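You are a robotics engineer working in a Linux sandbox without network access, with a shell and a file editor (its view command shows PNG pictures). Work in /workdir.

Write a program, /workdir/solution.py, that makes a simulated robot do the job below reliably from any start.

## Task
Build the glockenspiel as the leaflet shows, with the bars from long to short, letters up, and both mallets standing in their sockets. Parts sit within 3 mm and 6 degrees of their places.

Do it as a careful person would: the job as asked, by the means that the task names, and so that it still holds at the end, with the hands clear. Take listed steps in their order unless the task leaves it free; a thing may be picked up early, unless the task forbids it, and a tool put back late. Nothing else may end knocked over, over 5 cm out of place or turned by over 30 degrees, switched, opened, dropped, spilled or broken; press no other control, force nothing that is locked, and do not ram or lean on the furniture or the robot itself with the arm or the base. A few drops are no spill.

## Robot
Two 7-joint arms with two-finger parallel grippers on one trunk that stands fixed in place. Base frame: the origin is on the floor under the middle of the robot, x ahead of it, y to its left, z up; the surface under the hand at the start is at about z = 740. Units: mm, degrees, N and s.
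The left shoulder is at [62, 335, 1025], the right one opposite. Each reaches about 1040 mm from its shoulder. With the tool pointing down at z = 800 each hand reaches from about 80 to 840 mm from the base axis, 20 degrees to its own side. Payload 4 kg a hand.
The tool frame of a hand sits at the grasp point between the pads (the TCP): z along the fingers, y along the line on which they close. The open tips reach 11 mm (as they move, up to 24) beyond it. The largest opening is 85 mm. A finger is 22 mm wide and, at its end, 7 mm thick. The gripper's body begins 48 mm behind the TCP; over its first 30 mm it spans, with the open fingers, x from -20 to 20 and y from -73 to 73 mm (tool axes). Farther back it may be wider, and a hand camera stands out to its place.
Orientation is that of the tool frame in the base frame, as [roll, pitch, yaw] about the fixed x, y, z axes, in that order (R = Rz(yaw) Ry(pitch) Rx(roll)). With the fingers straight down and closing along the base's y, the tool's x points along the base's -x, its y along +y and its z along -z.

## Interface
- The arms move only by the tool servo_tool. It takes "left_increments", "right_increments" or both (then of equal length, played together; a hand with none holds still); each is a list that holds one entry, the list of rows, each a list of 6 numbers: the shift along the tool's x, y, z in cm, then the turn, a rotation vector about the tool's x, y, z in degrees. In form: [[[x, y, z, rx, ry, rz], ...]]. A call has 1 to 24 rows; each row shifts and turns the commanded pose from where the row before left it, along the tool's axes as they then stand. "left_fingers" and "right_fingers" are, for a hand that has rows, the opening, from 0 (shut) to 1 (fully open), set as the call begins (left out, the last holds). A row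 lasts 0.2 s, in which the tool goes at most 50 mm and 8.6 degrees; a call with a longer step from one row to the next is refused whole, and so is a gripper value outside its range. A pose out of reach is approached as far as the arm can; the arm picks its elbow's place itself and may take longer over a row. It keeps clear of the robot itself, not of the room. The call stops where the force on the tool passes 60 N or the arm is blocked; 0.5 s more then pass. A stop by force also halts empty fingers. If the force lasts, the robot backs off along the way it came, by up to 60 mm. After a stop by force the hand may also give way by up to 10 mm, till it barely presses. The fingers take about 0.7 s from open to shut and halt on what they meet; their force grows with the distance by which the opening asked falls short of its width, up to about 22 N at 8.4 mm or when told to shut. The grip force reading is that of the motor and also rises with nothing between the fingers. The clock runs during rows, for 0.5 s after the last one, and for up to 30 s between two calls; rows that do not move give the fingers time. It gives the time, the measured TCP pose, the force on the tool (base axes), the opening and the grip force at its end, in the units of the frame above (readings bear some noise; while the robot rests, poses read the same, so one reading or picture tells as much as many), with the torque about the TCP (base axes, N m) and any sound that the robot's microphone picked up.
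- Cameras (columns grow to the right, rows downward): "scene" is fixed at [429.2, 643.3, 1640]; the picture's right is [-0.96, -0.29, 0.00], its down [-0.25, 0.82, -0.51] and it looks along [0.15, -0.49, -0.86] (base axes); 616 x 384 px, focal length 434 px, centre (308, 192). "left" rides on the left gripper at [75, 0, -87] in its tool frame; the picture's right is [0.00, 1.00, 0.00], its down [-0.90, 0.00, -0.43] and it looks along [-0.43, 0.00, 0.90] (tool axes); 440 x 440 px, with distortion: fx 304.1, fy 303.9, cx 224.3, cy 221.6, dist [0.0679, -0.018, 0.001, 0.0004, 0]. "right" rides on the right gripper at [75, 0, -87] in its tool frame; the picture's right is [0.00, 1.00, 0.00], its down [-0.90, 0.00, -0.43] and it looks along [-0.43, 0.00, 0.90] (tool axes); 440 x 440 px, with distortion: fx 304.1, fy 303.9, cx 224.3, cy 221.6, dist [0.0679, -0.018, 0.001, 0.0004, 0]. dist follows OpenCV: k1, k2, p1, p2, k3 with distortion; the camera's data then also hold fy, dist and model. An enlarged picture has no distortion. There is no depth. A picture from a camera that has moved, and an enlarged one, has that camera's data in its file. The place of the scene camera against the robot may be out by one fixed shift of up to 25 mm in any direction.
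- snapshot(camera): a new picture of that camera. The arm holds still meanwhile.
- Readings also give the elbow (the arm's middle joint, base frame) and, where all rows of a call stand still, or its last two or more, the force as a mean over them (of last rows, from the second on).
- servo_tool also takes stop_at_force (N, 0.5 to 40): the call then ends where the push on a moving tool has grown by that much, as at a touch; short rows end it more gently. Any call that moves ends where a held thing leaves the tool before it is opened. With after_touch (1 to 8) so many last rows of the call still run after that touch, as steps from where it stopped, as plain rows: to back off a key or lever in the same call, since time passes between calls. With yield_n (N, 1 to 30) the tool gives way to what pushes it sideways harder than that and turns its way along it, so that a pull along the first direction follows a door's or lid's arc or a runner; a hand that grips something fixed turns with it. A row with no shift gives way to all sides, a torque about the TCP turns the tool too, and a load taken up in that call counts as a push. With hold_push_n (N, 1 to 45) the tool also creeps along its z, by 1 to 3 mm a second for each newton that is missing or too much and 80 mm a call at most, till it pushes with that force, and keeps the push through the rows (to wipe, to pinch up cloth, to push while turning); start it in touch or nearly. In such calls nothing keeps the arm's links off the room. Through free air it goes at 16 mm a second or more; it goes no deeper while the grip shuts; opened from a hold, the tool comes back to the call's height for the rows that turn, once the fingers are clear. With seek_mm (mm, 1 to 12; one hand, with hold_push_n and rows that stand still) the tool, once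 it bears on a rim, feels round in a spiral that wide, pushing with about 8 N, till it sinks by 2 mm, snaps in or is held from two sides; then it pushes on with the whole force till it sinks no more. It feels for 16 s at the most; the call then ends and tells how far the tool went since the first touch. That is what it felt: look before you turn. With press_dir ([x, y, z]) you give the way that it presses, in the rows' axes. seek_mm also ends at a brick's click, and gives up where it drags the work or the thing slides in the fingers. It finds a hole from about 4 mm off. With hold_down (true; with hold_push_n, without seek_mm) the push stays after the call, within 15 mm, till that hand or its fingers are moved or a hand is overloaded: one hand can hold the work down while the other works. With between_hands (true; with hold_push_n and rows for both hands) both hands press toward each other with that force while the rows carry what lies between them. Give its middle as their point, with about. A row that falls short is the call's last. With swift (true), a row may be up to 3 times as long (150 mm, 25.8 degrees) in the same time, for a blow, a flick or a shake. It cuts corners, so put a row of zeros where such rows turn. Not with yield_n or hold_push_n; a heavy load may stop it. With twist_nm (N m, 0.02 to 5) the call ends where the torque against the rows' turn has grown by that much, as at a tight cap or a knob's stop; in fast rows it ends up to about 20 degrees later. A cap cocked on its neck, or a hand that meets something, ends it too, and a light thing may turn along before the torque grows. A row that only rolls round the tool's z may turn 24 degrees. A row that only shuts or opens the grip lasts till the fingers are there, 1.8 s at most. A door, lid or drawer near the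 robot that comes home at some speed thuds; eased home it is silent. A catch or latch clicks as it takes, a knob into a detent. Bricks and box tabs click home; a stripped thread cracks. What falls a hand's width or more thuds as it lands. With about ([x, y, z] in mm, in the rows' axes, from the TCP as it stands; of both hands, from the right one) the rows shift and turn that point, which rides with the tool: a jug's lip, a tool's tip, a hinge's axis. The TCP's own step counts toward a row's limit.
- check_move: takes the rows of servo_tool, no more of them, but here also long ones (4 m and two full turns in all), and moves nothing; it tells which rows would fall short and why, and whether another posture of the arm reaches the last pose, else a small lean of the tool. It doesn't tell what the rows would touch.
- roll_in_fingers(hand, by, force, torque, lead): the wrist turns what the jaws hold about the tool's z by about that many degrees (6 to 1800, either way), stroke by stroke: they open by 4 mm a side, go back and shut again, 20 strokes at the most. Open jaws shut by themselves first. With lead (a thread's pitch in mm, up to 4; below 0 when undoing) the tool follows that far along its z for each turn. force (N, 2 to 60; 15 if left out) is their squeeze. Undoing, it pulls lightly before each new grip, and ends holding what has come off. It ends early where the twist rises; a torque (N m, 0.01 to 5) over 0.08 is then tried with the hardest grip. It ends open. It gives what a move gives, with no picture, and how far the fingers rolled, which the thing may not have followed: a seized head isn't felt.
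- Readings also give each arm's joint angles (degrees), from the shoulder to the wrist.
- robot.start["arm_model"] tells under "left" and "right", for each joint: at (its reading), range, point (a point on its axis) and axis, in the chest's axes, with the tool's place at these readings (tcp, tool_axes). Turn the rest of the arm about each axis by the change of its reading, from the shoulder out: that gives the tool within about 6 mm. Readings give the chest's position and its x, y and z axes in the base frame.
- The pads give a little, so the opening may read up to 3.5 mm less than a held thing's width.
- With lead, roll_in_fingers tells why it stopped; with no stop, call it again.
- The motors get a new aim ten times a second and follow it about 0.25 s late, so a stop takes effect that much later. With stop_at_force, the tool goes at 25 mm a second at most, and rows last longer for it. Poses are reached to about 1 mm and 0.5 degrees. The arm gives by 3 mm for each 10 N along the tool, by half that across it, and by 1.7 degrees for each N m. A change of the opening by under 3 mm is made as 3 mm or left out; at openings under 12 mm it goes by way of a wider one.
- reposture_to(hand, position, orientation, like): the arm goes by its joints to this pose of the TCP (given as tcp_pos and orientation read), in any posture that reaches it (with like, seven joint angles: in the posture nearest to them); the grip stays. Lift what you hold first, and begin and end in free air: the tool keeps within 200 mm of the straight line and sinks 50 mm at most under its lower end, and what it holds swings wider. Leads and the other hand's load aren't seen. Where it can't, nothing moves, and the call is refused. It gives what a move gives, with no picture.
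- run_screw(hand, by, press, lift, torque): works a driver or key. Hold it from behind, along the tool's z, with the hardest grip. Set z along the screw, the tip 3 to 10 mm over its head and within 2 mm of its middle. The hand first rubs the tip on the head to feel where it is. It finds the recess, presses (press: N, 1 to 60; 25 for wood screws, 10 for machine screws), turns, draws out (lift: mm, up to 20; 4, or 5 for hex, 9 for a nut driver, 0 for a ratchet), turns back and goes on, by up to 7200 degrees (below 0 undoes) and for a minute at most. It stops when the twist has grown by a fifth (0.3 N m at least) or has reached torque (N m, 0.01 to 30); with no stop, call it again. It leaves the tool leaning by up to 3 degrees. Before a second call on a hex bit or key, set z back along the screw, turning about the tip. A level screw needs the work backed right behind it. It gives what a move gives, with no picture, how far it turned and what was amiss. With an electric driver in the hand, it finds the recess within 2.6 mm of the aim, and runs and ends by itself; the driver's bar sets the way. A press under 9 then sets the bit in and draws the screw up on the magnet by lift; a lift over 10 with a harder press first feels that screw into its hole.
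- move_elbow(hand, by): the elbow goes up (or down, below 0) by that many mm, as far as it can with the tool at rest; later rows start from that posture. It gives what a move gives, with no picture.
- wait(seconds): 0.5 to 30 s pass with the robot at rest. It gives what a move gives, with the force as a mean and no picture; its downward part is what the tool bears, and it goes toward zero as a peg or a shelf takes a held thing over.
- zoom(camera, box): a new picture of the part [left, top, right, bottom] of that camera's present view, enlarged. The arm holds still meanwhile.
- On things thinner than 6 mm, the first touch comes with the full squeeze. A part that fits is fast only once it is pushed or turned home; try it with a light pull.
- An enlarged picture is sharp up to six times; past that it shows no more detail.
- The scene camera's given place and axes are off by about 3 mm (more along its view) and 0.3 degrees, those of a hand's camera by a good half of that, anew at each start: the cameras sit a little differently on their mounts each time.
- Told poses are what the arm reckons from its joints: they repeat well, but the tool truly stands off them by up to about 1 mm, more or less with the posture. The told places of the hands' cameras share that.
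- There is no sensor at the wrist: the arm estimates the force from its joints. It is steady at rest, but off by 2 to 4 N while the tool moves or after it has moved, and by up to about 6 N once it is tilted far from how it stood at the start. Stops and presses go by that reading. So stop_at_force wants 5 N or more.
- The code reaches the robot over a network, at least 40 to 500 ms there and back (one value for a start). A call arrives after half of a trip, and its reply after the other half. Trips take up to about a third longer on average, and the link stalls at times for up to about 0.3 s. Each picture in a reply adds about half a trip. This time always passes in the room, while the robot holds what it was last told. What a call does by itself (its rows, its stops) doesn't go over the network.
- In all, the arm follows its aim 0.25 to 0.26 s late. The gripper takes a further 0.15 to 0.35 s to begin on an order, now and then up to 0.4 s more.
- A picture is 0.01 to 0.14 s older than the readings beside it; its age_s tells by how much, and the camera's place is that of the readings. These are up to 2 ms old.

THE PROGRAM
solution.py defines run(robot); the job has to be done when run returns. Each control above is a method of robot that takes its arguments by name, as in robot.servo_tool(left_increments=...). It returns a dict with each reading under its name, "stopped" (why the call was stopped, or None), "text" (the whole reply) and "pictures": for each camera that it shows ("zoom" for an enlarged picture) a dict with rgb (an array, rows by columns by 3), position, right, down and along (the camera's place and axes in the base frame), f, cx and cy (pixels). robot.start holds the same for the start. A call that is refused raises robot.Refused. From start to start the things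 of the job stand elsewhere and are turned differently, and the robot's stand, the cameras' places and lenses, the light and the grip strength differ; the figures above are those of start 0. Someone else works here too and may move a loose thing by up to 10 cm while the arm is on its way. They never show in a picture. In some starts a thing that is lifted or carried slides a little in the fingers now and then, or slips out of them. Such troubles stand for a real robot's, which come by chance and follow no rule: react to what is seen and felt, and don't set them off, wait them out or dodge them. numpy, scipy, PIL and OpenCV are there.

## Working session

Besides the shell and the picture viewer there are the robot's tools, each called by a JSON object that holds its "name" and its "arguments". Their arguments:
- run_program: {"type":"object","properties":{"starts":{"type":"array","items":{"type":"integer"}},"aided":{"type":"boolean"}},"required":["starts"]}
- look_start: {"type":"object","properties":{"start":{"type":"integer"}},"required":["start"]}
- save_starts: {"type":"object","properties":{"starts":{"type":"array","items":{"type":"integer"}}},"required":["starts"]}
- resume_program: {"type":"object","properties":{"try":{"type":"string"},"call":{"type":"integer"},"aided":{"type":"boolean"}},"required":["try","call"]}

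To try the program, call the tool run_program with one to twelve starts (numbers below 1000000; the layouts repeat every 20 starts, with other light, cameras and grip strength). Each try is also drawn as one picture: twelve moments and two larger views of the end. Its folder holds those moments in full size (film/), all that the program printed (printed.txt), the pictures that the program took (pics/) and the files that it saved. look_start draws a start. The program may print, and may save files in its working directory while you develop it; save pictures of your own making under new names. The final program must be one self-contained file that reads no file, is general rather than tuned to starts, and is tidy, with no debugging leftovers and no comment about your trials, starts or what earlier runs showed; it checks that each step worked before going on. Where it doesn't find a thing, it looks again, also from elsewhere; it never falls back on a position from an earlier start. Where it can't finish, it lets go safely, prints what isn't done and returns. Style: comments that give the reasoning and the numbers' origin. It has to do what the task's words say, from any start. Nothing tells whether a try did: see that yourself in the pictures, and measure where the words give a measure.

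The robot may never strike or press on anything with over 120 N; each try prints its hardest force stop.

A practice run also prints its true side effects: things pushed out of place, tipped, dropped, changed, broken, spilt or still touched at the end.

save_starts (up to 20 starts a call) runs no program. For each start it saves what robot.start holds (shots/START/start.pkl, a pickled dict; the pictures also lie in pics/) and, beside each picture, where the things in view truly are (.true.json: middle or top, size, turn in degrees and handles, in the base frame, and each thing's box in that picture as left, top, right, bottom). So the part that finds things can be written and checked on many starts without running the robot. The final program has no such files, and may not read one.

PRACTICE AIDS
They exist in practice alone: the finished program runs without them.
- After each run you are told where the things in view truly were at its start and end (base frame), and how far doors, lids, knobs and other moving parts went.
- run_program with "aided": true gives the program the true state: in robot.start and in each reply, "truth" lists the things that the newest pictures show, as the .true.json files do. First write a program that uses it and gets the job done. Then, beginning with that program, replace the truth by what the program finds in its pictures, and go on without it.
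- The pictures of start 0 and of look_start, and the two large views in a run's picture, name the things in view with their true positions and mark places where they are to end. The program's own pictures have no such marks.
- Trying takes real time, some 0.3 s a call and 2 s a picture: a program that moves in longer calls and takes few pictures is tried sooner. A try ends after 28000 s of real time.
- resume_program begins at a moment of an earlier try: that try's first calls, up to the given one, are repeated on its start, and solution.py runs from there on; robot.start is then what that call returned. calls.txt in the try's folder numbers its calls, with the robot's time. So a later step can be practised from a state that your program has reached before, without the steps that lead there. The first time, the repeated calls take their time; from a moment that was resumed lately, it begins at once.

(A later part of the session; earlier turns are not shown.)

```bash
cd /workdir && sed -n 330,560p src/4_build.py
```

```text
    def seize(self, arm, part, at, hold):
        """Comes in square to the part, by feel, and shuts the fingers on it."""
        start, slow, goal = (at @ pose(z=height) @ hold for height in (32, 10, 0))
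        arm.move(start)
        if not arm.feel(slow, 4):
            arm.feel(goal, 1.5)
        short = (arm.tool - goal)[:3, 3] @ at[:3, 2]
        if short > 9:
            raise Hindered(f'something is in the way of the fingers at the {part.name}')
        if short > 2:       # the tips stand on something, and go out by a millimetre as they shut
            arm.move(pose(*(short + 1.5) * at[:3, 2]) @ goal)
        arm.grip(0)
        if abs(arm.opening - part.width) > 1.5:     # a pin is 2.2 mm thinner than a mallet
            raise Hindered(f'the fingers missed the {part.name}')
        # The flat pads have centred and squared the part.
        off = offset(np.eye(4), np.linalg.inv(arm.tool) @ goal)
        arm.load = part, nudge(off * (1, 0, 1, 0, 1, 0)) @ np.linalg.inv(hold)

    def lift(self, arm):
        """Lifts the held part and tells whether it came free.  A rail that sticks on the dowels takes the
        frame along; it is then set down again and pressed home."""
        start, (part, held) = arm.aim, arm.load
        arm.move(raised(start, 45))
        if not isinstance(part, Rail) or np.linalg.norm((arm.tool @ held - self.frame_at)[:2, 3]) > 110:
            return True
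        picture, solids = arm.look(), part.solids_at(arm.tool @ held)
        standing = align(picture, self.frame, self.frame_at, (0, 8, 4, 0, 0, 1.5), solids)
        if edge_scores(picture, self.frame, standing, solids)[0] > .5:      # its ends may be out of view, so no fit
            return True
        arm.feel(raised(start, -25), 1.2, 12)
        return False

    def pick(self, arm, part, at, hold):
        self.seize(arm, part, squared(at), hold)
        self.taken_at, self.hindrances = arm.aim, 0
        if not self.lift(arm):
            self.release(arm)
            raise Setback(f'the {part.name} sticks on the frame')

    def check_hold(self, arm):
        """Measures a part that has just been lifted.  What the camera sees off centre is its own error."""
        self.see_load(arm, arm.look())
        part, held = arm.load
        if not isinstance(part, Mallet):
            arm.mount[1] -= held[1, 3]
            arm.load = part, pose(y=-held[1, 3]) @ held

    def release(self, arm):
        """Opens just enough and draws the fingers back along their own line."""
        part, arm.load = arm.load[0], None
        arm.grip(part.width + 10)
        arm.move(arm.aim @ pose(z=-55 if isinstance(part, Mallet) else -25))

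    # ------------------------------------------------------------ putting right what lies badly

    def free_spots(self, part):
        """A few poses on bare table, with room for the fingers, near to where both arms reach best."""
        room = np.array([(x, y, 0) for x in np.arange(*(part.ends[:, 0] + (-10, 14)), 4) for y in range(-40, 41, 4)
                         if abs(y) < 18 or abs(x) < 45])
        pictures = self.survey(self.frame_at[0, 3] - 40, 0) + self.survey(self.frame_at[0, 3] + 80, 0)
        free = []
        for x, y, yaw in sorted(product(range(340, 700, 15), range(-210, 211, 15), range(-90, 90, 15)),
                                key=lambda spot: np.hypot(spot[0] - 440, spot[1]) + abs(spot[2]) / 3):
            points = apply(pose(x, y, TABLE, yaw), room)
            bare = sum(picture.sample(picture.bare, points[None]) for picture in pictures)
            if np.min(bare) > .5 and points[:, 0].max() < self.back:        # the leaflet is white too
                free += [pose(x, y, TABLE + part.rests[1], yaw + turn, part.slope) for turn in (0, 180)]
            if len(free) >= 16:
                break
        return free

    def rib_places(self):
        return [home @ pose(yaw=turn) for home in self.homes for turn in (0, 180)]

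    def lay_down(self, arm, places):
        """Lays the held part down, by feel, at the easiest of these places.  Tells whether one was in reach."""
        part, held = arm.load
        hold = part.landing @ np.linalg.inv(held)
        cost, place = self.laying(arm, hold, places)
        if np.isinf(cost):
            return False
        self.travel(arm, raised(place @ hold, 32))
        if not arm.feel(raised(place @ hold, 8), 4):
            arm.feel(raised(place @ hold, -1.5), 1.2)
        arm.check_load()
        self.rest = self.last_seen = place
        self.release(arm)
        return True

    def put_back(self, arm):
        """Lets go of the held part, by feel, where it was taken."""
        self.travel(arm, raised(self.taken_at, 45))
        arm.feel(self.taken_at, 2)
        self.rest, self.last_seen = None, arm.tool
        self.release(arm)

    def set_aside(self, arm, first=()):
        """Frees the hand: at one of the given places or on the ribs, else on the table, else where the part came from."""
        if not (self.lay_down(arm, [*first, *self.rib_places()]) or self.lay_down(arm, self.free_spots(arm.load[0]))):
            self.put_back(arm)

    def shift(self, part, at, ribs_first):
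        """Moves a part to where it can be taken well: to the ribs, which give the fingers a deep hold, or to a
        free spot on the table.  Tells whether an arm could reach both the part and such a place."""
        shape = RailByPin() if isinstance(part, Rail) else part
        for on_ribs in (ribs_first, not ribs_first):
            places = self.rib_places() if on_ribs else self.free_spots(part)
            if choice := self.plan(shape, squared(at), self.grasps(shape),
                                   lambda arm, hold: self.laying(arm, shape.landing @ hold, places)[0]):
                arm, hold = choice
                at, _ = self.inspect(arm, shape, at, hold)
                self.pick(arm, shape, at, self.roomiest(arm, shape, at, hold))
                if not self.lay_down(arm, places):
                    self.put_back(arm)
                return True
        return False

    def ways_out(self, bar, at):
        """Shifts that may give the fingers room beside a bar: 18 mm to either side.  But between two ribs there
        is never enough, so a bar that lies along them first goes lengthwise, till 35 mm are over bare table."""
        aside = [side * 18 * levelled(at)[:3, 1] for side in (1, -1)]
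        ribs = 90 + np.angle(sum(np.exp(2j * np.radians(heading(home))) for home in self.homes), deg=True) / 2
        if abs(wrap(2 * (heading(at) - ribs))) < 50:
            picture, course = self.sights[0], pose(*at[:3, 3], ribs)
            vivid = picture.likeness('vivid')
            for distance, side in product(range(10, 250, 5), (1, -1)):
                way = [(side * (bar.length / 2 + x), y, RIBS / 2) for x in range(8, distance + 12, 4) for y in (-8, 0, 8)]
                if (picture.has_room(course @ pose(side * (bar.length / 2 + distance - 30)))
                        and picture.sample(vivid, apply(course, [way])).max() < .5):
                    return [side * distance * course[:3, 0], *aside]
        return aside

    def drag(self, bar, at):
        """Slides a bar, with the shut fingers on its top.  Each time another of the ways is taken."""
        ways = self.ways_out(bar, at)
        way = ways[self.hindrances // 3 % len(ways)]
        self.hindrances += 1
        if choice := self.plan(bar, at, [(grasp(flip, 0, -BAR_THICK), 0) for flip in (0, 180)],
                               lambda arm, hold: self.cost(arm, pose(*way) @ levelled(at) @ hold)):
            arm, hold = choice
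            top = levelled(self.inspect(arm, bar, at, hold)[0]) @ hold
            arm.move(raised(top, 30), raised(top, 12), opening=0)
            arm.feel(raised(top, -10), 1.2)
            pressed = raised(arm.aim, -3)       # the arm gives by that much under 10 N
            arm.follow([pressed, *arm.way(pressed, pose(*way) @ pressed, 4, arm.last_joint)[0]], 20)
            self.last_seen = pose(*way) @ at
            arm.move(raised(arm.aim, 30))

    def turn_over(self, bar, at):
        """A bar that lies on its face goes from hand to hand: one takes it near an end and lets it hang, and the
        other takes it from the front and lays it down.  Tells whether one of the arms could reach it for that."""
        choice = self.plan(bar, at, [(grasp(flip, 0, self.depth(bar), -31), 0) for flip in (0, 180)], lambda arm, hold: 0)
        if not choice:
            return False
        giver, hold = choice
        taker, = (arm for arm in self.arms if arm is not giver)
        self.pick(giver, bar, self.inspect(giver, bar, at, hold)[0], hold)
        self.check_hold(giver)
        self.travel(giver, raised(giver.parking, 60))
        # Both hands lie 5 degrees short of level, cameras down.  This posture keeps the elbows up and off the furniture.
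        posture, hold = (0, 45, 0, 115, -85, 90, 0), grasp(0, -10, bar.depth)
        try:
            giver.reposture(pose(460, 0, TABLE + 260, yaw=90 * np.sign(giver.shoulder[1]), pitch=85) @ DOWN, posture)
            front = giver.tool @ giver.load[1] @ pose(z=BAR_THICK, roll=180)
            front = front @ pose(yaw=180 * (front[2, 0] > 0))
            taker.move(raised(taker.parking, 60))
            taker.reposture(front @ pose(z=140) @ hold, posture)
            taker.move(front @ pose(z=65) @ hold, opening=bar.width + 14)
            picture = taker.look()
            front, quality = max((refine(picture, Bar(bar.index, backlit), front, (6, 6, 0, 0, 0, 3), (4, 4, 4, 0, 1, 1))
                                  for backlit in (False, True)), key=lambda found: found[1])
            if quality < .5:
                raise Setback(f'the {bar.name} does not show to the other hand')
            self.seize(taker, bar, front, hold)
            self.active = taker
            self.release(giver)
        finally:
            idle = giver if self.active is taker else taker
            idle.move(idle.aim @ pose(z=-70), opening=bar.width + 14)
            for arm in (idle, self.active):
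                arm.reposture(raised(arm.parking, 60))
        self.set_aside(taker)
        return True

    def fetch(self, part, seat, attempt):
        """Finds the part and takes it in a grasp that also suits its seat.  Tells whether it is in hand: a part
        that lies badly is first laid down better."""
        shape, at = part, self.rest
        if at is None:      # it has not just been laid down
            shape, at = self.find([part, FallenRail()] if isinstance(part, Rail) else [part], self.last_seen)
            if attempt:     # another part may have come to lie at a home, or this may be the twin of the one that lies there
                solids = [(middle, half + 6) for middle, half in shape.solids_at(at)]
                self.homes = [home for home in self.homes if not self.sights[0].shows_clutter(part, home, solids)]
        self.note_extent(shape, at)
        self.last_seen = at
        if self.hindrances % 3 == 2 and isinstance(part, Bar):      # two grasps have failed
            self.drag(part, at)
            return False
        flat = shape is part and not aslant(at)
        if attempt == 0 and flat and abs(at[2, 3] - TABLE - part.rests[0]) < RIBS / 2:
            self.rest = raised(levelled(at), TABLE + part.rests[0] - at[2, 3])
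            self.homes.insert(0, self.rest)
        # The tries vary, so that none is stuck with what hindered the last: a part that only seems to lie
        # well enough, or something else that has come to lie at its home.
        direct, ribs_first = flat and attempt % 2 and not self.hindrances, attempt < 6 + self.hindrances
        known = [self.rest] if self.rest is not None else self.homes if direct else []
        self.rest = next((place for place in known if flat and np.linalg.norm((at - place)[:3, 3]) < 15), None)
        if self.rest is not None:       # height and slope are known better than they are seen
            at = pose(*at[:2, 3], yaw=heading(at) - heading(self.rest)) @ pose(*-self.rest[:2, 3]) @ self.rest
        elif not (direct and isinstance(part, Bar)) and self.shift(shape, at, ribs_first):
            return False
        elif not flat:
            raise Setback(f'the {part.name} cannot be moved to a free spot')
        for _ in range(2):              # the close look may show the letter the other way round
            choice = self.plan(part, at, self.seating_grasps(part), lambda arm, hold: self.placing(arm, part, seat, hold)[0])
            if not choice:
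                break
            arm, hold = choice
            at, picture = self.inspect(arm, part, at, hold)
            side = letter_side(picture, part, at) if isinstance(part, Bar) else 1
            if side > 0:
                self.pick(arm, part, at, hold)
                self.check_hold(arm)
                return True
            if side == 0:
                if self.turn_over(part, at):
                    return False
                break
            at = at @ pose(yaw=180)
        if not self.shift(part, at, ribs_first=False):       # no arm reaches both the part and its seat
            raise Setback(f'the {part.name} is out of reach')
```

```bash
cd /workdir && sed -n 560,770p src/4_build.py
```

```text
            raise Setback(f'the {part.name} is out of reach')
        return False

    # ------------------------------------------------------------ putting it on

    def exact_seat(self, picture, part, seat, solids):
        """A bar goes by the pins themselves, as each rail has a third of a millimetre of play on its dowels."""
        if not isinstance(part, Bar):
            return self.frame_at @ seat
        pins = []
        for rail, place in self.frame.fitted[:2]:
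            at, _ = fit(picture, rail, self.frame_at @ place, (.3, .3, .05, 0, 0, .06), solids + self.frame.solids_at(self.frame_at))
            pins.append(apply(at, (Rail.pins[part.index], 0, FELT_TOP)))
        x, y, _ = pins[0] - pins[1]
        return pose(*np.mean(pins, 0), yaw=np.degrees(np.arctan2(y, x)))

    def swing_on(self, arm, level):
        """The wrist's play alone puts a rail's far end off by more than its chamfer catches.  So with one end on
        its dowel, the other is lowered while it swings to and fro.  As the rail swivels in the fingers under
        2 N, an end may stay up.  Then the hand sinks on, and bears on it once the other end is down."""
        end, hold = 0, np.linalg.inv(arm.load[1])
        for stage, aside in enumerate((3, 4.5, 6)):
            way = [swung(raised(level, -3.5 * max(t - 1, 0)), end, 6.5 * max(1 - t, 0), aside * np.sin(6 * np.pi * t))
                   for t in stage + np.linspace(0, 1, 24)]
            stopped = arm.follow([at @ hold for at in way], 12)
            arm.check_load()
            heights = apply(self.see_load(arm, arm.look()), Rail.holes)[:, 2]
            if stopped or np.ptp(heights) < 4:      # an end on top of its dowel is 9 mm higher than the other
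                return
            end = heights.argmin()

    def thread(self, arm, goal, attempt):
        """Lowers the held part over its pins or into its socket.  Tells whether it got far enough down."""
        part, held = arm.load
        hold, is_rail = np.linalg.inv(held), isinstance(part, Rail)
        # Heights over the seat: where the part meets its pins or socket, how far down it is sent, how far it has to get.
        if isinstance(part, Mallet):
            points, entry, end, needed = part.tip[None], SOCKET_DEPTH, -6, 8
        elif is_rail:       # a rail that is let go before it is down may jam aslant
            points, entry, end, needed = part.holes, DOWEL_TOP - WALL_TOP, -3.5, 3
        else:               # the bars lie 4.5 mm apart, so the finger on the last one's side has to stay over its top
            corners = apply(hold, [(x, y, finger_reach(BAR_WIDTH)) for x in (-11, 11) for y in (-17, 17)])
            under = TABLE + part.seat[2, 3] - apply(goal, corners[corners[:, 1] > 0])[:, 2].min()
            points, entry, end = part.holes, PIN_TOP - FELT_TOP, max(under, 2) + BAR_THICK + .5
            needed = max(entry - 3, end + 2)
        way = threading(raised(goal, entry), circling=is_rail or attempt > 0)
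        tools = [(swung(at, 0, 6.5) if is_rail else at) @ hold for at in way]
        arm.move(*([raised(tools[0], 28)] if arm.aim[2, 3] > tools[0][2, 3] + 15 else []), raised(tools[0], 7))
        trim = arm.creep(tools[0], apply(held, points[:1] if is_rail else points))
        if not arm.follow([trim @ tool for tool in tools[1:]], 9):
            if is_rail:
                self.swing_on(arm, trim @ way[-1])
            arm.feel(trim @ raised(goal, end) @ np.linalg.inv(arm.load[1]), 1.2, 9)
        arm.check_load()
        at = arm.tool @ held if isinstance(part, Mallet) else self.see_load(arm, arm.look())
        error = apply(at, points) - apply(goal, points)
        down = (error[:, 2] < needed).all() and np.linalg.norm(error[:, :2], axis=1).max() < 3
        if not down and not isinstance(part, Mallet):       # pulled up aslant, it would wedge and lift the frame
            arm.move(raised(goal, entry + 2) @ np.linalg.inv(arm.load[1]))
        return down

    def see_foot(self, arm, goal):
        """Where the held mallet meets the height of the socket's top, or None if it does not end there."""
        top = pose(*apply(goal, Mallet.tip + (SOCKET_DEPTH, 0, 0)), yaw=heading(arm.tool))
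        return shaft_end(arm.look(around=arm.look().project(top[:3, 3])), top)

    def insert(self, arm, part, seat, attempt):
        """Carries the part to its seat and threads it on.  Tells whether it went on; if not, it is still held."""
        hold = np.linalg.inv(arm.load[1])
        cost, turn = self.placing(arm, part, seat, hold)
        if np.isinf(cost):
            raise Setback(f'the {part.name} cannot be put on as it is held')
        self.travel(arm, self.outlook(part, self.frame_at @ seat @ turn @ hold))
        picture = arm.look()
        solids = part.solids_at(self.see_load(arm, picture))
        if not self.see_frame(picture, solids):
            self.find_frame()
            return False
        goal = self.exact_seat(picture, part, seat, solids) @ turn
        down = self.thread(arm, goal, attempt)
        for _ in range(3 if isinstance(part, Mallet) else 0):
            foot = self.see_foot(arm, goal)
            if down or foot is None:        # beside the socket it would go down as far, but show more of itself
                down = down and foot is not None
                break
            shift = (foot - apply(arm.tool @ arm.load[1], part.tip)) * (1, 1, 0)
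            arm.load = part, np.linalg.inv(arm.tool) @ pose(*shift) @ arm.tool @ arm.load[1]
            arm.move(raised(arm.aim, 8))
            down = self.thread(arm, goal, attempt)
        if down or not self.lift(arm):
            return True
        if abs((arm.load[1] @ hold)[2, 0]) > np.sin(np.radians(5)):
            raise Setback(f'the {part.name} has swivelled in the fingers')
        return False

    def shows_seated(self, picture, part, seat):
        """Whether frame and part, each measured in this picture, belong together."""
        if not self.see_frame(picture, part.solids_at(self.frame_at @ seat)):
            return False
        wanted, solids = self.frame_at @ seat, self.frame.solids_at(self.frame_at)
        if isinstance(part, Mallet):    # its distance hardly shows, but it can stand upright nowhere else
            at, quality = refine(picture, part, wanted, (0, 4, 4, 0, 2, 2), (2, 2, 2, 0, 1, 1), solids)
            points, room = [part.tip, part.head], 15
        else:
            at, quality = fit(picture, part, wanted, (2, 2, 2, 2, 2, 1), solids)
            points, room = part.holes, 4.5      # a part that has missed its pins lies 15 mm high or 5 mm aside
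        return quality > .55 and (np.linalg.norm(apply(at, points) - apply(wanted, points), axis=1) < room).all()

    def seated(self, arm, part, seat):
        """Lets go and tells whether the part stays on its seat.  A no is checked from another side, and once
        more in case the frame has moved."""
        view, self.last_seen = np.linalg.inv(self.frame_at) @ self.outlook(part, arm.aim), self.frame_at @ seat
        if isinstance(part, Mallet):
            self.standing.append(seat)
        with tolerated():
            self.release(arm)
            for tool in (view, raised(view, 30) @ pose(y=20)):
                arm.move(self.frame_at @ tool, opening=60)
                if self.shows_seated(arm.look(), part, seat):
                    return True
        self.find_frame()
        self.use(arm)
        self.travel(arm, self.frame_at @ view)
        return self.shows_seated(arm.look(), part, seat)

    def put_on(self, part, seat):
        """Tells whether the part got onto its seat."""
        self.last_seen, self.rest, self.refuted, self.hindrances = None, None, [], 0
        if not any(type(other) is type(part) for other, _ in self.frame.fitted):
            self.homes = []
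        searches = 0
        for attempt in range(18):
            try:
                if self.active and self.active.load:
                    raise Setback(f'the {part.name} is still in hand')
                if not self.fetch(part, seat, attempt):
                    continue
                if not any(self.insert(self.active, part, seat, k) for k in range(4)):
                    raise Setback(f'the {part.name} does not go on')
                if not self.seated(self.active, part, seat):
                    raise Setback(f'the {part.name} does not sit right')
                self.frame.fitted.append((part, seat))
                return True
            except Setback as setback:
                self.clear_up(part, setback)
                self.hindrances += isinstance(setback, Hindered)
                searches += isinstance(setback, Missing)
                if searches == 2:
                    break
        return False

    def clear_up(self, part, setback):
        """After a setback: lays back what is still held, and looks whether the frame has moved."""
        print(setback)
        arm = self.active
        if arm is None:
            return
        rest, self.rest = self.rest, None
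        try:
            if arm.load:
                self.set_aside(arm, [] if rest is None else [rest])
            elif arm.opening < 25:      # shut on nothing, or on something unforeseen: look for the part round here
                self.last_seen = arm.tool
                arm.grip(arm.opening + 10)
            if found := self.spot([[picture] for picture in self.survey(*self.frame_at[:2, 3])], [self.frame]):
                self.frame_at = found[1]
        except Setback as another:
            print(another)
            self.park(arm)

    def withdraw(self):
        """Lets go of what is still held, and takes the hand away."""
        if self.active.load:
            with tolerated():
                self.put_back(self.active)
        self.park(self.active)

    def build(self):
        for arm in self.arms:
            self.park(arm)
        for picture, shape in product(self.sights, (Rail(), Bar(0), Bar(4), Bar(6))):     # the rails and the back row
            for _, at in locate(picture, shape, 2):
                self.note_extent(shape, at)
        try:
            self.find_frame()
        except Setback as setback:
            print(f'Nothing is built: {setback}')
            return
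        for arm in self.arms:
            self.gauge(arm)
        # The mallets lie on the right.  The socket that is farther from there comes first, to stay out of the way.
        sockets = sorted((pose(x, y, SOCKET_TOP - SOCKET_DEPTH - Mallet.tip[0], pitch=-90) for x, y in SOCKETS),
                         key=lambda seat: -np.linalg.norm((self.frame_at @ seat)[:2, 3] - (400, -400)))
        steps = ([(Rail(), seat) for seat in Rail.seats] + [(Bar(k), Bar(k).seat) for k in range(11)]
                 + [(Mallet(), seat) for seat in sockets])
        for part, seat in steps[len(self.frame.fitted):]:
            if not self.put_on(part, seat):
                break
        left = [part.name for part, _ in steps[len(self.frame.fitted):]]
        print('Not put on: ' + ', '.join(left) if left else 'The glockenspiel is built.')


def run(robot):
    builder = Builder(robot)
    builder.build()
    if builder.active:
        builder.withdraw()
```

```bash
cd /workdir && cat src/2_vision.py
```

```text
# ---------------------------------------------------------------- seeing

def finger_reach(opening):
    """How far the finger tips stand beyond the TCP; they swing back on an arc as they open."""
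    return float(np.interp(opening, [0, 20, 30, 43, 60, 85], [24.2, 24.0, 23.4, 22.2, 19.2, 11.0]))


def gripper_solids(tool, opening):
    """Pads, finger backs, links and palm, a little enlarged, for what they hide from the camera."""
    tip, gap = finger_reach(opening), opening / 2
    solids = [box((-21, 21), (-75, 75), (-78, -47), tool)]
    for s in (1, -1):
        solids += [box((-11.5, 11.5), (s * (gap + .3), s * (gap + 8)), (tip - 38, tip + .5), tool),
                   box((-9, 9), (s * (gap + 3), s * (gap + 18)), (tip - 50, tip - 6), tool),
                   box((-16, 16), (s * (gap / 2 + 3), s * (gap + 48)), (-48, tip - 42), tool)]
    return solids


class Picture:
    """A hand camera's picture as a plain pinhole view, with the colour cast taken out."""

    def __init__(self, shot, white, blockers):
        self.f, self.centre = shot['f'], np.array([shot['cx'], shot['cy']], float)
        rgb = np.asarray(shot['rgb'])
        if shot.get('dist') is not None:
            lens = np.array([[self.f, 0, shot['cx']], [0, shot.get('fy', self.f), shot['cy']], [0, 0, 1]])
            ideal = lens.copy()
            ideal[1, 1] = self.f
            maps = cv2.initUndistortRectifyMap(lens, np.array(shot['dist']), None, ideal, rgb.shape[1::-1], cv2.CV_32F)
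            rgb = cv2.remap(rgb, *maps, cv2.INTER_CUBIC)
        self.rgb = (rgb / (255 * white)).astype(np.float32)
        self.size = np.array(rgb.shape[1::-1])
        self.eye = np.array(shot['position'], float)
        self.axes = np.array([shot['right'], shot['down'], shot['along']], float)
        self.blockers = blockers
        self.stale = []         # places that this picture shows a part at, which has since gone
        self.hsv = cv2.cvtColor(cv2.GaussianBlur(self.rgb, (0, 0), .7), cv2.COLOR_RGB2HSV)

    def project(self, points):
        local = (points - self.eye) @ self.axes.T
        return self.centre + self.f * local[..., :2] / np.maximum(local[..., 2:], 1)

    def sample(self, image, points):
        """The image's values at a 2-D array of points in space."""
        return cv2.remap(image, self.project(points).astype(np.float32), None, cv2.INTER_LINEAR)

    def slid(self, at, height):
        """The pose at another height on the same line of sight."""
        return pose(*(height - at[2, 3]) * (self.eye - at[:3, 3]) / (self.eye[2] - at[2, 3])) @ at

    def likeness(self, colour):
        """For each pixel, from 0 to 1, how well it has this colour."""
        hue, spread, *ranges = COLOURS[colour]
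        like = np.clip(2 - np.abs(wrap(self.hsv[..., 0] - hue)) / spread * 1.5, 0, 1)
        for channel, (low, high) in zip((1, 2), ranges):
            value = self.hsv[..., channel]
            like *= np.clip(np.minimum(value - low, high - value) / .08 + .5, 0, 1)
        return like.astype(np.float32)

    @cached_property
    def bare(self):
        """For each pixel, whether it shows the white table.  Light shade passes too."""
        _, saturation, brightness = cv2.split(self.hsv)
        return np.float32((saturation < .15) & (brightness > .65 * np.percentile(brightness, 85)))

    def has_room(self, at):
        """Whether the fingers come down on bare table on both sides of this pose, allowing for some shade."""
        tips = list(product(range(-14, 15, 4), (-24, -19, -15, 15, 19, 24), [0]))
        return self.sample(self.bare, apply(at, [tips])).mean() > .7

    def shows_clutter(self, shape, at, solids):
        """Whether something other than the solids lies on the grey mat where the shape would lie."""
        points = apply(at, list(product(np.arange(*shape.ends[:, 0], 2), range(-9, 10, 2), [0])))
        vivid = self.sample(self.likeness('vivid'), points[None])[0]
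        return 4 * vivid[self.shows(points, solids)].sum() > 130        # mm2, half of a mallet's head

    def shows(self, points, solids=()):
        """Which points lie inside the picture with none of the solids in the line of sight."""
        uv = self.project(points)
        clear = ((uv > 8) & (uv < self.size - 9)).all(1)
        start = points + 2 * unit(self.eye - points)    # off the surface that the point itself lies on
        for middle, half in [*self.blockers, *solids]:
            back = np.linalg.inv(middle)
            a = apply(back, start)
            ray = apply(back, self.eye) - a + 1e-9
            near, far = np.sort([(-half - a) / ray, (half - a) / ray], axis=0)
            clear &= np.maximum(near.max(1), 0) > np.minimum(far.min(1), 1)
        return clear

    def edges(self, shape, at, solids):
        """Visible outline points: in the shape's axes, in the picture, their outward normals, their mixes."""
        outline = shape.outline_at(at, self.eye)
        outline = outline[self.shows(outline[:, :3], [*solids, *shape.solids_at(at)])]
        points = outline[:, :3]
        uv = self.project(points)
        normal = unit(self.project(points + .1 * outline[:, 3:6]) - uv)[:, ::-1] * (1, -1)
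        normal *= np.sign(((self.project(points + .1 * outline[:, 6:9]) - uv) * normal).sum(1))[:, None]
        return apply(np.linalg.inv(at), points), uv, normal, outline[:, 9:]


def contrast(fall, mix):
    """Strength of an edge from the fall of red, green and blue across it.  A change of grey alone may be a shadow."""
    return np.where(mix.any(-1), (fall * mix).sum(-1), np.linalg.norm(fall - .7 * fall.mean(-1, keepdims=True), axis=-1))


def search(picture, shape, count):
    """Rough poses (x, y, yaw): where the shape's colours fill its footprint and stop around it."""
    cell = 2.5
    xs, ys = np.arange(120, 950, cell), np.arange(-680, 680, cell)      # all that the arms can reach
    layers = []
    for colour, boxes in shape.patches:
        z = TABLE + shape.rests[0] + np.mean([middle[2, 3] for middle, _ in boxes])
        grid = np.stack([*np.meshgrid(xs, ys), np.full((len(ys), len(xs)), z)], -1)
        layers.append(picture.sample(cv2.GaussianBlur(picture.likeness(colour), (0, 0), .8), grid))
    corners = np.array([(1, 1, 0), (1, -1, 0), (-1, -1, 0), (-1, 1, 0)])
    prints = [np.array([apply(middle, corners * half)[:, :2] for middle, half in boxes]) / cell
              for _, boxes in shape.patches]
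    reach = int(max(np.linalg.norm(p, axis=2).max() for p in prints)) + 8
    best, best_turn = np.zeros_like(layers[0]), np.zeros_like(layers[0])
    for turn in shape.turns:
        score = 0
        for layer, quads in zip(layers, prints):
            inside = np.zeros((2 * reach + 1,) * 2, np.uint8)
            for quad in quads @ pose(yaw=turn)[:2, :2].T + reach:
                cv2.fillConvexPoly(inside, np.int32(np.round(quad * 16)), 1, shift=4)
            around = cv2.dilate(inside, np.ones((9, 9), np.uint8)) - cv2.dilate(inside, np.ones((3, 3), np.uint8))
            score = score + cv2.filter2D(layer, -1, np.float32(inside / inside.sum() - around / around.sum()),
                                         borderType=cv2.BORDER_CONSTANT) / len(layers)
        best_turn[score > best] = turn
        best = np.maximum(best, score)
    found = []
    while len(found) < count and best.max() > .2:       # a fifth of a clean match is worth a closer look
        row, column = np.unravel_index(best.argmax(), best.shape)
        found.append(pose(xs[column], ys[row], TABLE + shape.rests[0], best_turn[row, column]))
        for quad in prints[0] @ found[-1][:2, :2].T + (column, row):    # the next one has to lie elsewhere
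            cv2.fillConvexPoly(best, np.int32(quad), 0)
            cv2.polylines(best, [np.int32(quad)], True, 0, 7)
    if isinstance(shape, FallenRail):       # its shadow is as dark as its pins
        found += [at @ pose(yaw=180) for at in found]
    return found


def stepped(at, steps, points):
    """Where a shape's points come to lie for each of many steps (rows of six numbers) from a pose."""
    turns = at[:3, :3] @ Rotation.from_rotvec(steps[:, 3:], degrees=True).as_matrix()
    return points @ turns.transpose(0, 2, 1) + apply(at, steps[:, :3])[:, None]


def edge_scores(picture, shape, at, solids=(), steps=np.zeros((1, 6))):
    """For each step from the pose, from 0 to 1, how much contrast there is on the outline."""
    points, _, normal, mix = picture.edges(shape, at, solids)
    if len(points) < 10:
        return np.zeros(len(steps))
    keep = slice(None, None, len(points) // 200 + 1)
    uv = picture.project(stepped(at, steps, points[keep])).astype(np.float32)
    soft = cv2.GaussianBlur(picture.rgb, (0, 0), 1.3)
    inner, outer = (cv2.remap(soft, uv + np.float32(s * normal[keep]), None, cv2.INTER_LINEAR, borderMode=cv2.BORDER_REPLICATE)
                    for s in (-1.5, 1.5))
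    return np.tanh(np.maximum(contrast(inner - outer, mix[keep]), 0) / .08).mean(1)     # no strong edge outvotes the rest


def colour_scores(picture, shape, at, steps):
    """For each step from the pose, how well the shape's colours reach up to its rim and stop there."""
    along, ends = np.linspace(-1, 1, 12), np.linspace(-.7, .7, 4)
    kinds = [np.array([(x, y, 1) for x in along for y in (-1, 1)]), np.array([(x, y, 1) for x in (-1, 1) for y in ends])]
    score = np.zeros(len(steps))
    for colour, boxes in shape.patches:
        layer = cv2.GaussianBlur(picture.likeness(colour), (0, 0), 1.5)
        for rim in kinds:       # sides and ends count alike
            inner, outer = (np.vstack([apply(middle, rim * (half + (grow, grow, 0))) for middle, half in boxes]) for grow in (-2, 3))
            seen = picture.shows(apply(at, outer))
            if seen.any():
                score += (picture.sample(layer, stepped(at, steps, inner[seen]))
                          - picture.sample(layer, stepped(at, steps, outer[seen]))).mean(1)
    return score / (2 * len(shape.patches))


def align(picture, shape, at, ranges, solids=()):
    """Tries a grid of poses within +- ranges (six numbers); gives the one with most contrast on the outline."""
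    points, uv, _, _ = picture.edges(shape, at, solids)
    if len(points) < 10:
        return at
    axes = []
    for k, span in enumerate(ranges):       # steps that move the outline by about two pixels
        speed = np.percentile(np.linalg.norm(picture.project(apply(at @ nudge(np.eye(6)[k]), points)) - uv, axis=1), 80)
        axes.append(np.linspace(-span, span, 2 * min(int(np.ceil(span * speed / 2)), 14) + 1))
    steps = np.stack(np.meshgrid(*axes), -1).reshape(-1, 6)
    return at @ nudge(steps[edge_scores(picture, shape, at, solids, steps).argmax()])


def fit(picture, shape, at, doubts, solids=()):
    """Pulls the outline onto the nearest edges.  doubts: how far off each of the six numbers may be.
    Gives the pose and its quality: the share of the visible outline that then lies on an edge.  The long
    sides alone would also match a part that is shifted or longer, so ends and holes are counted apart."""
    start, prior = at, 1 / np.maximum(doubts, 1e-3) ** 2
    soft = cv2.GaussianBlur(picture.rgb, (0, 0), .6)
    for window in (4, 3, 2.5, 2.5, 2.5):    # pixels searched to each side
        points, uv, normal, mix = picture.edges(shape, at, solids)
        if len(points) < 25:
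            return start, 0.0
        ticks = np.arange(-window - 1, window + 1.01, .25)
        profile = cv2.remap(soft, np.float32(uv[:, None] + normal[:, None] * ticks[:, None]), None, cv2.INTER_CUBIC)
        strength, ticks = contrast(profile[:, :-8] - profile[:, 8:], mix[:, None]), ticks[4:-4]
        peak = strength.argmax(1)
        found = (strength.max(1) > .025) & (peak > 0) & (peak < len(ticks) - 1)     # stands out from the grain
        before, top, after = (strength[np.arange(len(peak)), np.clip(peak + k, 0, len(ticks) - 1)] for k in (-1, 0, 1))
        gaps = ticks[peak] + .125 * (after - before) / np.maximum(2 * top - before - after, 1e-6)
        slopes = np.transpose([((picture.project(apply(at @ nudge(step), points)) - uv) * normal).sum(1) / .01
                               for step in np.eye(6) * .01])
        step = np.zeros(6)
        for _ in range(8):      # stray edges lose their weight; neighbours err together, so each counts as 1 pixel
            weights = found / (1 + ((gaps - slopes @ step) / (window / 5)) ** 2)
            step = np.linalg.solve(slopes.T * weights @ slopes + np.diag(prior),
                                   slopes.T * weights @ gaps - prior * offset(start, at))
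        at = at @ nudge(step)
    play = .5 * np.hypot(slopes[:, 0], slopes[:, 1])        # half a millimetre, in pixels
    good = found & (np.abs(gaps - slopes @ step) < .5 + play)
    crosswise = np.abs(slopes[:, 0]) > np.abs(slopes[:, 1])
    return at, float(min(good[kind].sum() / max(kind.sum(), 8) for kind in (crosswise, ~crosswise)))


def refine(picture, shape, at, ranges, doubts, solids=()):
    """Grid search, then fit.  A row of pins also matches one pin farther on, so that is tried too."""
    shifts = (0, PITCH, -PITCH) if shape.pinned else (0,)
    return max((fit(picture, shape, align(picture, shape, at @ pose(x), ranges, solids), doubts, solids) for x in shifts),
               key=lambda found: found[1] + edge_scores(picture, shape, found[0], solids)[0])


def fit_held(picture, part, at):
    """Measures a part in the fingers, as (pose, quality).  It may have slid or swivelled between the pads."""
    if isinstance(part, Mallet):
        # The shaft's long flanks would match at any slope.  So the head is found first; as far as it has sunk,
        # the mallet has swivelled about the grip, and where the shaft ends tells the rest.
        before = at @ pose(*part.head)
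        head, _ = refine(picture, MalletEnd(part.head), before, (6, 3, 13, 0, 0, 0), (3, 2, 3, 0, 0, 0))
        head = head @ pose(pitch=-np.degrees(offset(before, head)[2] / part.head[0]))
        head = align(picture, MalletEnd(part.tip), head, (0, 0, 0, 0, 5, 1))
        return fit(picture, part, head @ pose(*-part.head), (3, 2, 3, 0, 1.5, .5))
    close = fit(picture, part, align(picture, part, at, (6, 3, 3, 0, 0, 0)), (3, 2, 2, .1, 2, 1))
    if close[1] >= .75:
        return close
    wider = fit(picture, part, align(picture, part, at, (12, 0, 6, 0, 20, 0)), (4, 2, 3, .1, 4, 1))
    return wider if wider[1] > close[1] + .15 else close


def shaft_end(picture, top):
    """Where an upright mallet's light shaft ends on the dark top of a socket, or None if it goes on past it."""
    steps = np.array(list(product(np.arange(-10, 10, .15), np.arange(-3, 3, .15), *[[0]] * 4)))
    light, towards = np.log(picture.hsv[..., 2] + .02), apply(np.linalg.inv(top), picture.eye) * (1, 1, 0)
    rims = (arc((0, 0, .6), SHAFT_RADIUS + grow, ANY, 15, towards, span=180)[:, :3] for grow in (-.7, .6))
    inner, outer = (picture.sample(light, stepped(top, steps, rim)) for rim in rims)
    falls = (inner - outer).reshape(-1, 3, 5).mean(2)       # at one flank, at the end and at the other flank
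    best = (falls.mean(1) + falls.min(1)).argmax()
    return apply(top, steps[best, :3]) if falls[best].min() > .35 else None     # shading along the shaft stays under .1


def filled(picture, shape, at, solids=()):
    """The share of the shape's visible top that has its main colour, in its worst third."""
    colour, boxes = shape.patches[0]
    spots = np.stack(np.meshgrid(np.linspace(-.9, .9, 15), (-.5, .5), 1, indexing='ij'), -1).reshape(-1, 3)
    points = np.vstack([apply(at @ middle, spots * half) for middle, half in boxes])
    points = points[picture.shows(points, solids)]
    if len(points) < 6:
        return 0.0
    like = picture.sample(picture.likeness(colour), points[None])[0]
    return float(min(third.mean() for third in np.array_split(like, 3)))


def letter_side(picture, bar, at):
    """+1 or -1: whether the top of the bar's letter points along x or against it.  0: no letter shows."""
    up, left = np.meshgrid(np.arange(9, -9, -.25), np.arange(8, -8, -.25), indexing='ij')
    patch = picture.sample(picture.rgb, apply(at, np.stack([up, left, np.full_like(up, BAR_THICK)], -1)))
    # White strokes show best in the channel that the bar lacks.  Whatever is wider than 6 mm is glare.
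    ink = cv2.morphologyEx(cv2.GaussianBlur(patch.min(2), (0, 0), 1), cv2.MORPH_TOPHAT, np.ones((25, 25)))
    drawn = cv2.putText(np.zeros((80, 80), np.uint8), bar.letter, (15, 60), cv2.FONT_HERSHEY_SIMPLEX, 2, 255, 9)
    x, y, width, height = cv2.boundingRect(drawn)
    letter = cv2.resize(np.float32(drawn[y:y + height, x:x + width]), (round(47.5 * width / height), 44))     # 11 mm high
    letter = cv2.GaussianBlur(np.pad(letter, 6), (0, 0), 2)
    upright, turned = (cv2.matchTemplate(ink, view, cv2.TM_CCOEFF_NORMED).max() for view in (letter, letter[::-1, ::-1].copy()))
    return 0 if max(upright, turned) < .55 else 1 if upright >= turned else -1


def rating(picture, shape, at, quality):
    """A match's quality, lowered for wrong colours and for what is hidden: that may be something else."""
    in_view = picture.shows(shape.outline_at(at, picture.eye)[:, :3]).mean()
    return quality * (1 + in_view) / 2 * min(filled(picture, shape, at) / .5, 1)


def locate(picture, shape, count=3):
    """The poses at which this picture shows the shape lying flat, as (rating, pose)."""
    found = []
    for rough in search(picture, shape, count):
        tries = []
        for rest in shape.rests:
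            ranges = (20, 20, 0, 0, 0, 6) if isinstance(shape, Frame) else (14, 6, 0, 0, 0, 3)  # tall walls blur a footprint
            tries.append(refine(picture, shape, picture.slid(rough, TABLE + rest), ranges, (5, 5, 3, 0, 0, 3)))
            if tries[-1][1] > .85:
                break
        # One view hardly tells the height, so the ribs get the benefit of the doubt.
        at, quality = max(tries, key=lambda t: t[1] + .15 * (t is tries[0]))
        found.append((rating(picture, shape, at, quality), at))
    return [(score, at) for score, at in found if score > .6]


def hunt(pictures, shape, count=4):
    """The poses at which two pictures agree on the shape, at any height and slope, as (rating, pose).
    Random poses are drawn along the first picture's line of sight, then again and again round the best ones."""
    found, random = [], np.random.default_rng(0)
    for rough in search(pictures[0], shape, count):
        sight = offset(rough, pictures[0].slid(rough, rough[2, 3] + 1))
        swing = np.degrees(2 / np.ptp(shape.ends[:, 0]))        # what moves an end by a millimetre
        roll = 20 if isinstance(shape, Bar) else 0 if isinstance(shape, Mallet) else 6
        steps = (random.normal(size=(4000, 6)) * (12, 2, 0, roll, 12 * swing, 4 * swing)
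                 + np.outer(random.uniform(0, 70, 4000) - shape.rests[0], sight))       # up to the tops of the pins
        at = rough
        for _ in range(12):
            scores = [colour_scores(picture, shape, at, steps) + edge_scores(picture, shape, at, (), steps) for picture in pictures]
            score = np.mean(scores, 0) + np.min(scores, 0)      # a match in one picture alone is worth little
            # Flat is likelier than aslant, and nothing lies in the table or floats over the pins.
            origin, up = stepped(at, steps, np.array([(0, 0, 0), (0, 0, 1)])).transpose(1, 0, 2)
            score -= .3 * np.linalg.norm((up - origin)[:, :2], axis=1)
            ends = stepped(at, steps, shape.ends)[..., 2].min(1) - TABLE
            score -= np.abs(ends - np.clip(ends, -4, 65)) / 10
            best = steps[np.argsort(-score)[:60]]
            start, at = at, at @ nudge(best[0])
            best = np.array([offset(at, start @ nudge(step)) for step in best])
            steps = random.multivariate_normal(np.zeros(6), best.T @ best / len(best), 1000)
            steps[0] = 0
        scores = [rating(picture, shape, *fit(picture, shape, at, (1, 1, 1, 1, 1, 1))) for picture in pictures]
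        found.append((np.mean(scores) * (min(scores) > .3), at if aslant(at) else levelled(at)))
    return found


def white_point(rgb):
    """The camera's colour cast, from the white table that fills the brighter part of a wide view."""
    pixels = np.asarray(rgb, float).reshape(-1, 3)
    level = pixels.min(1)
    white = np.median(pixels[(level >= np.percentile(level, 75)) & (level <= np.percentile(level, 95))], axis=0)
    return white / white.mean()
```

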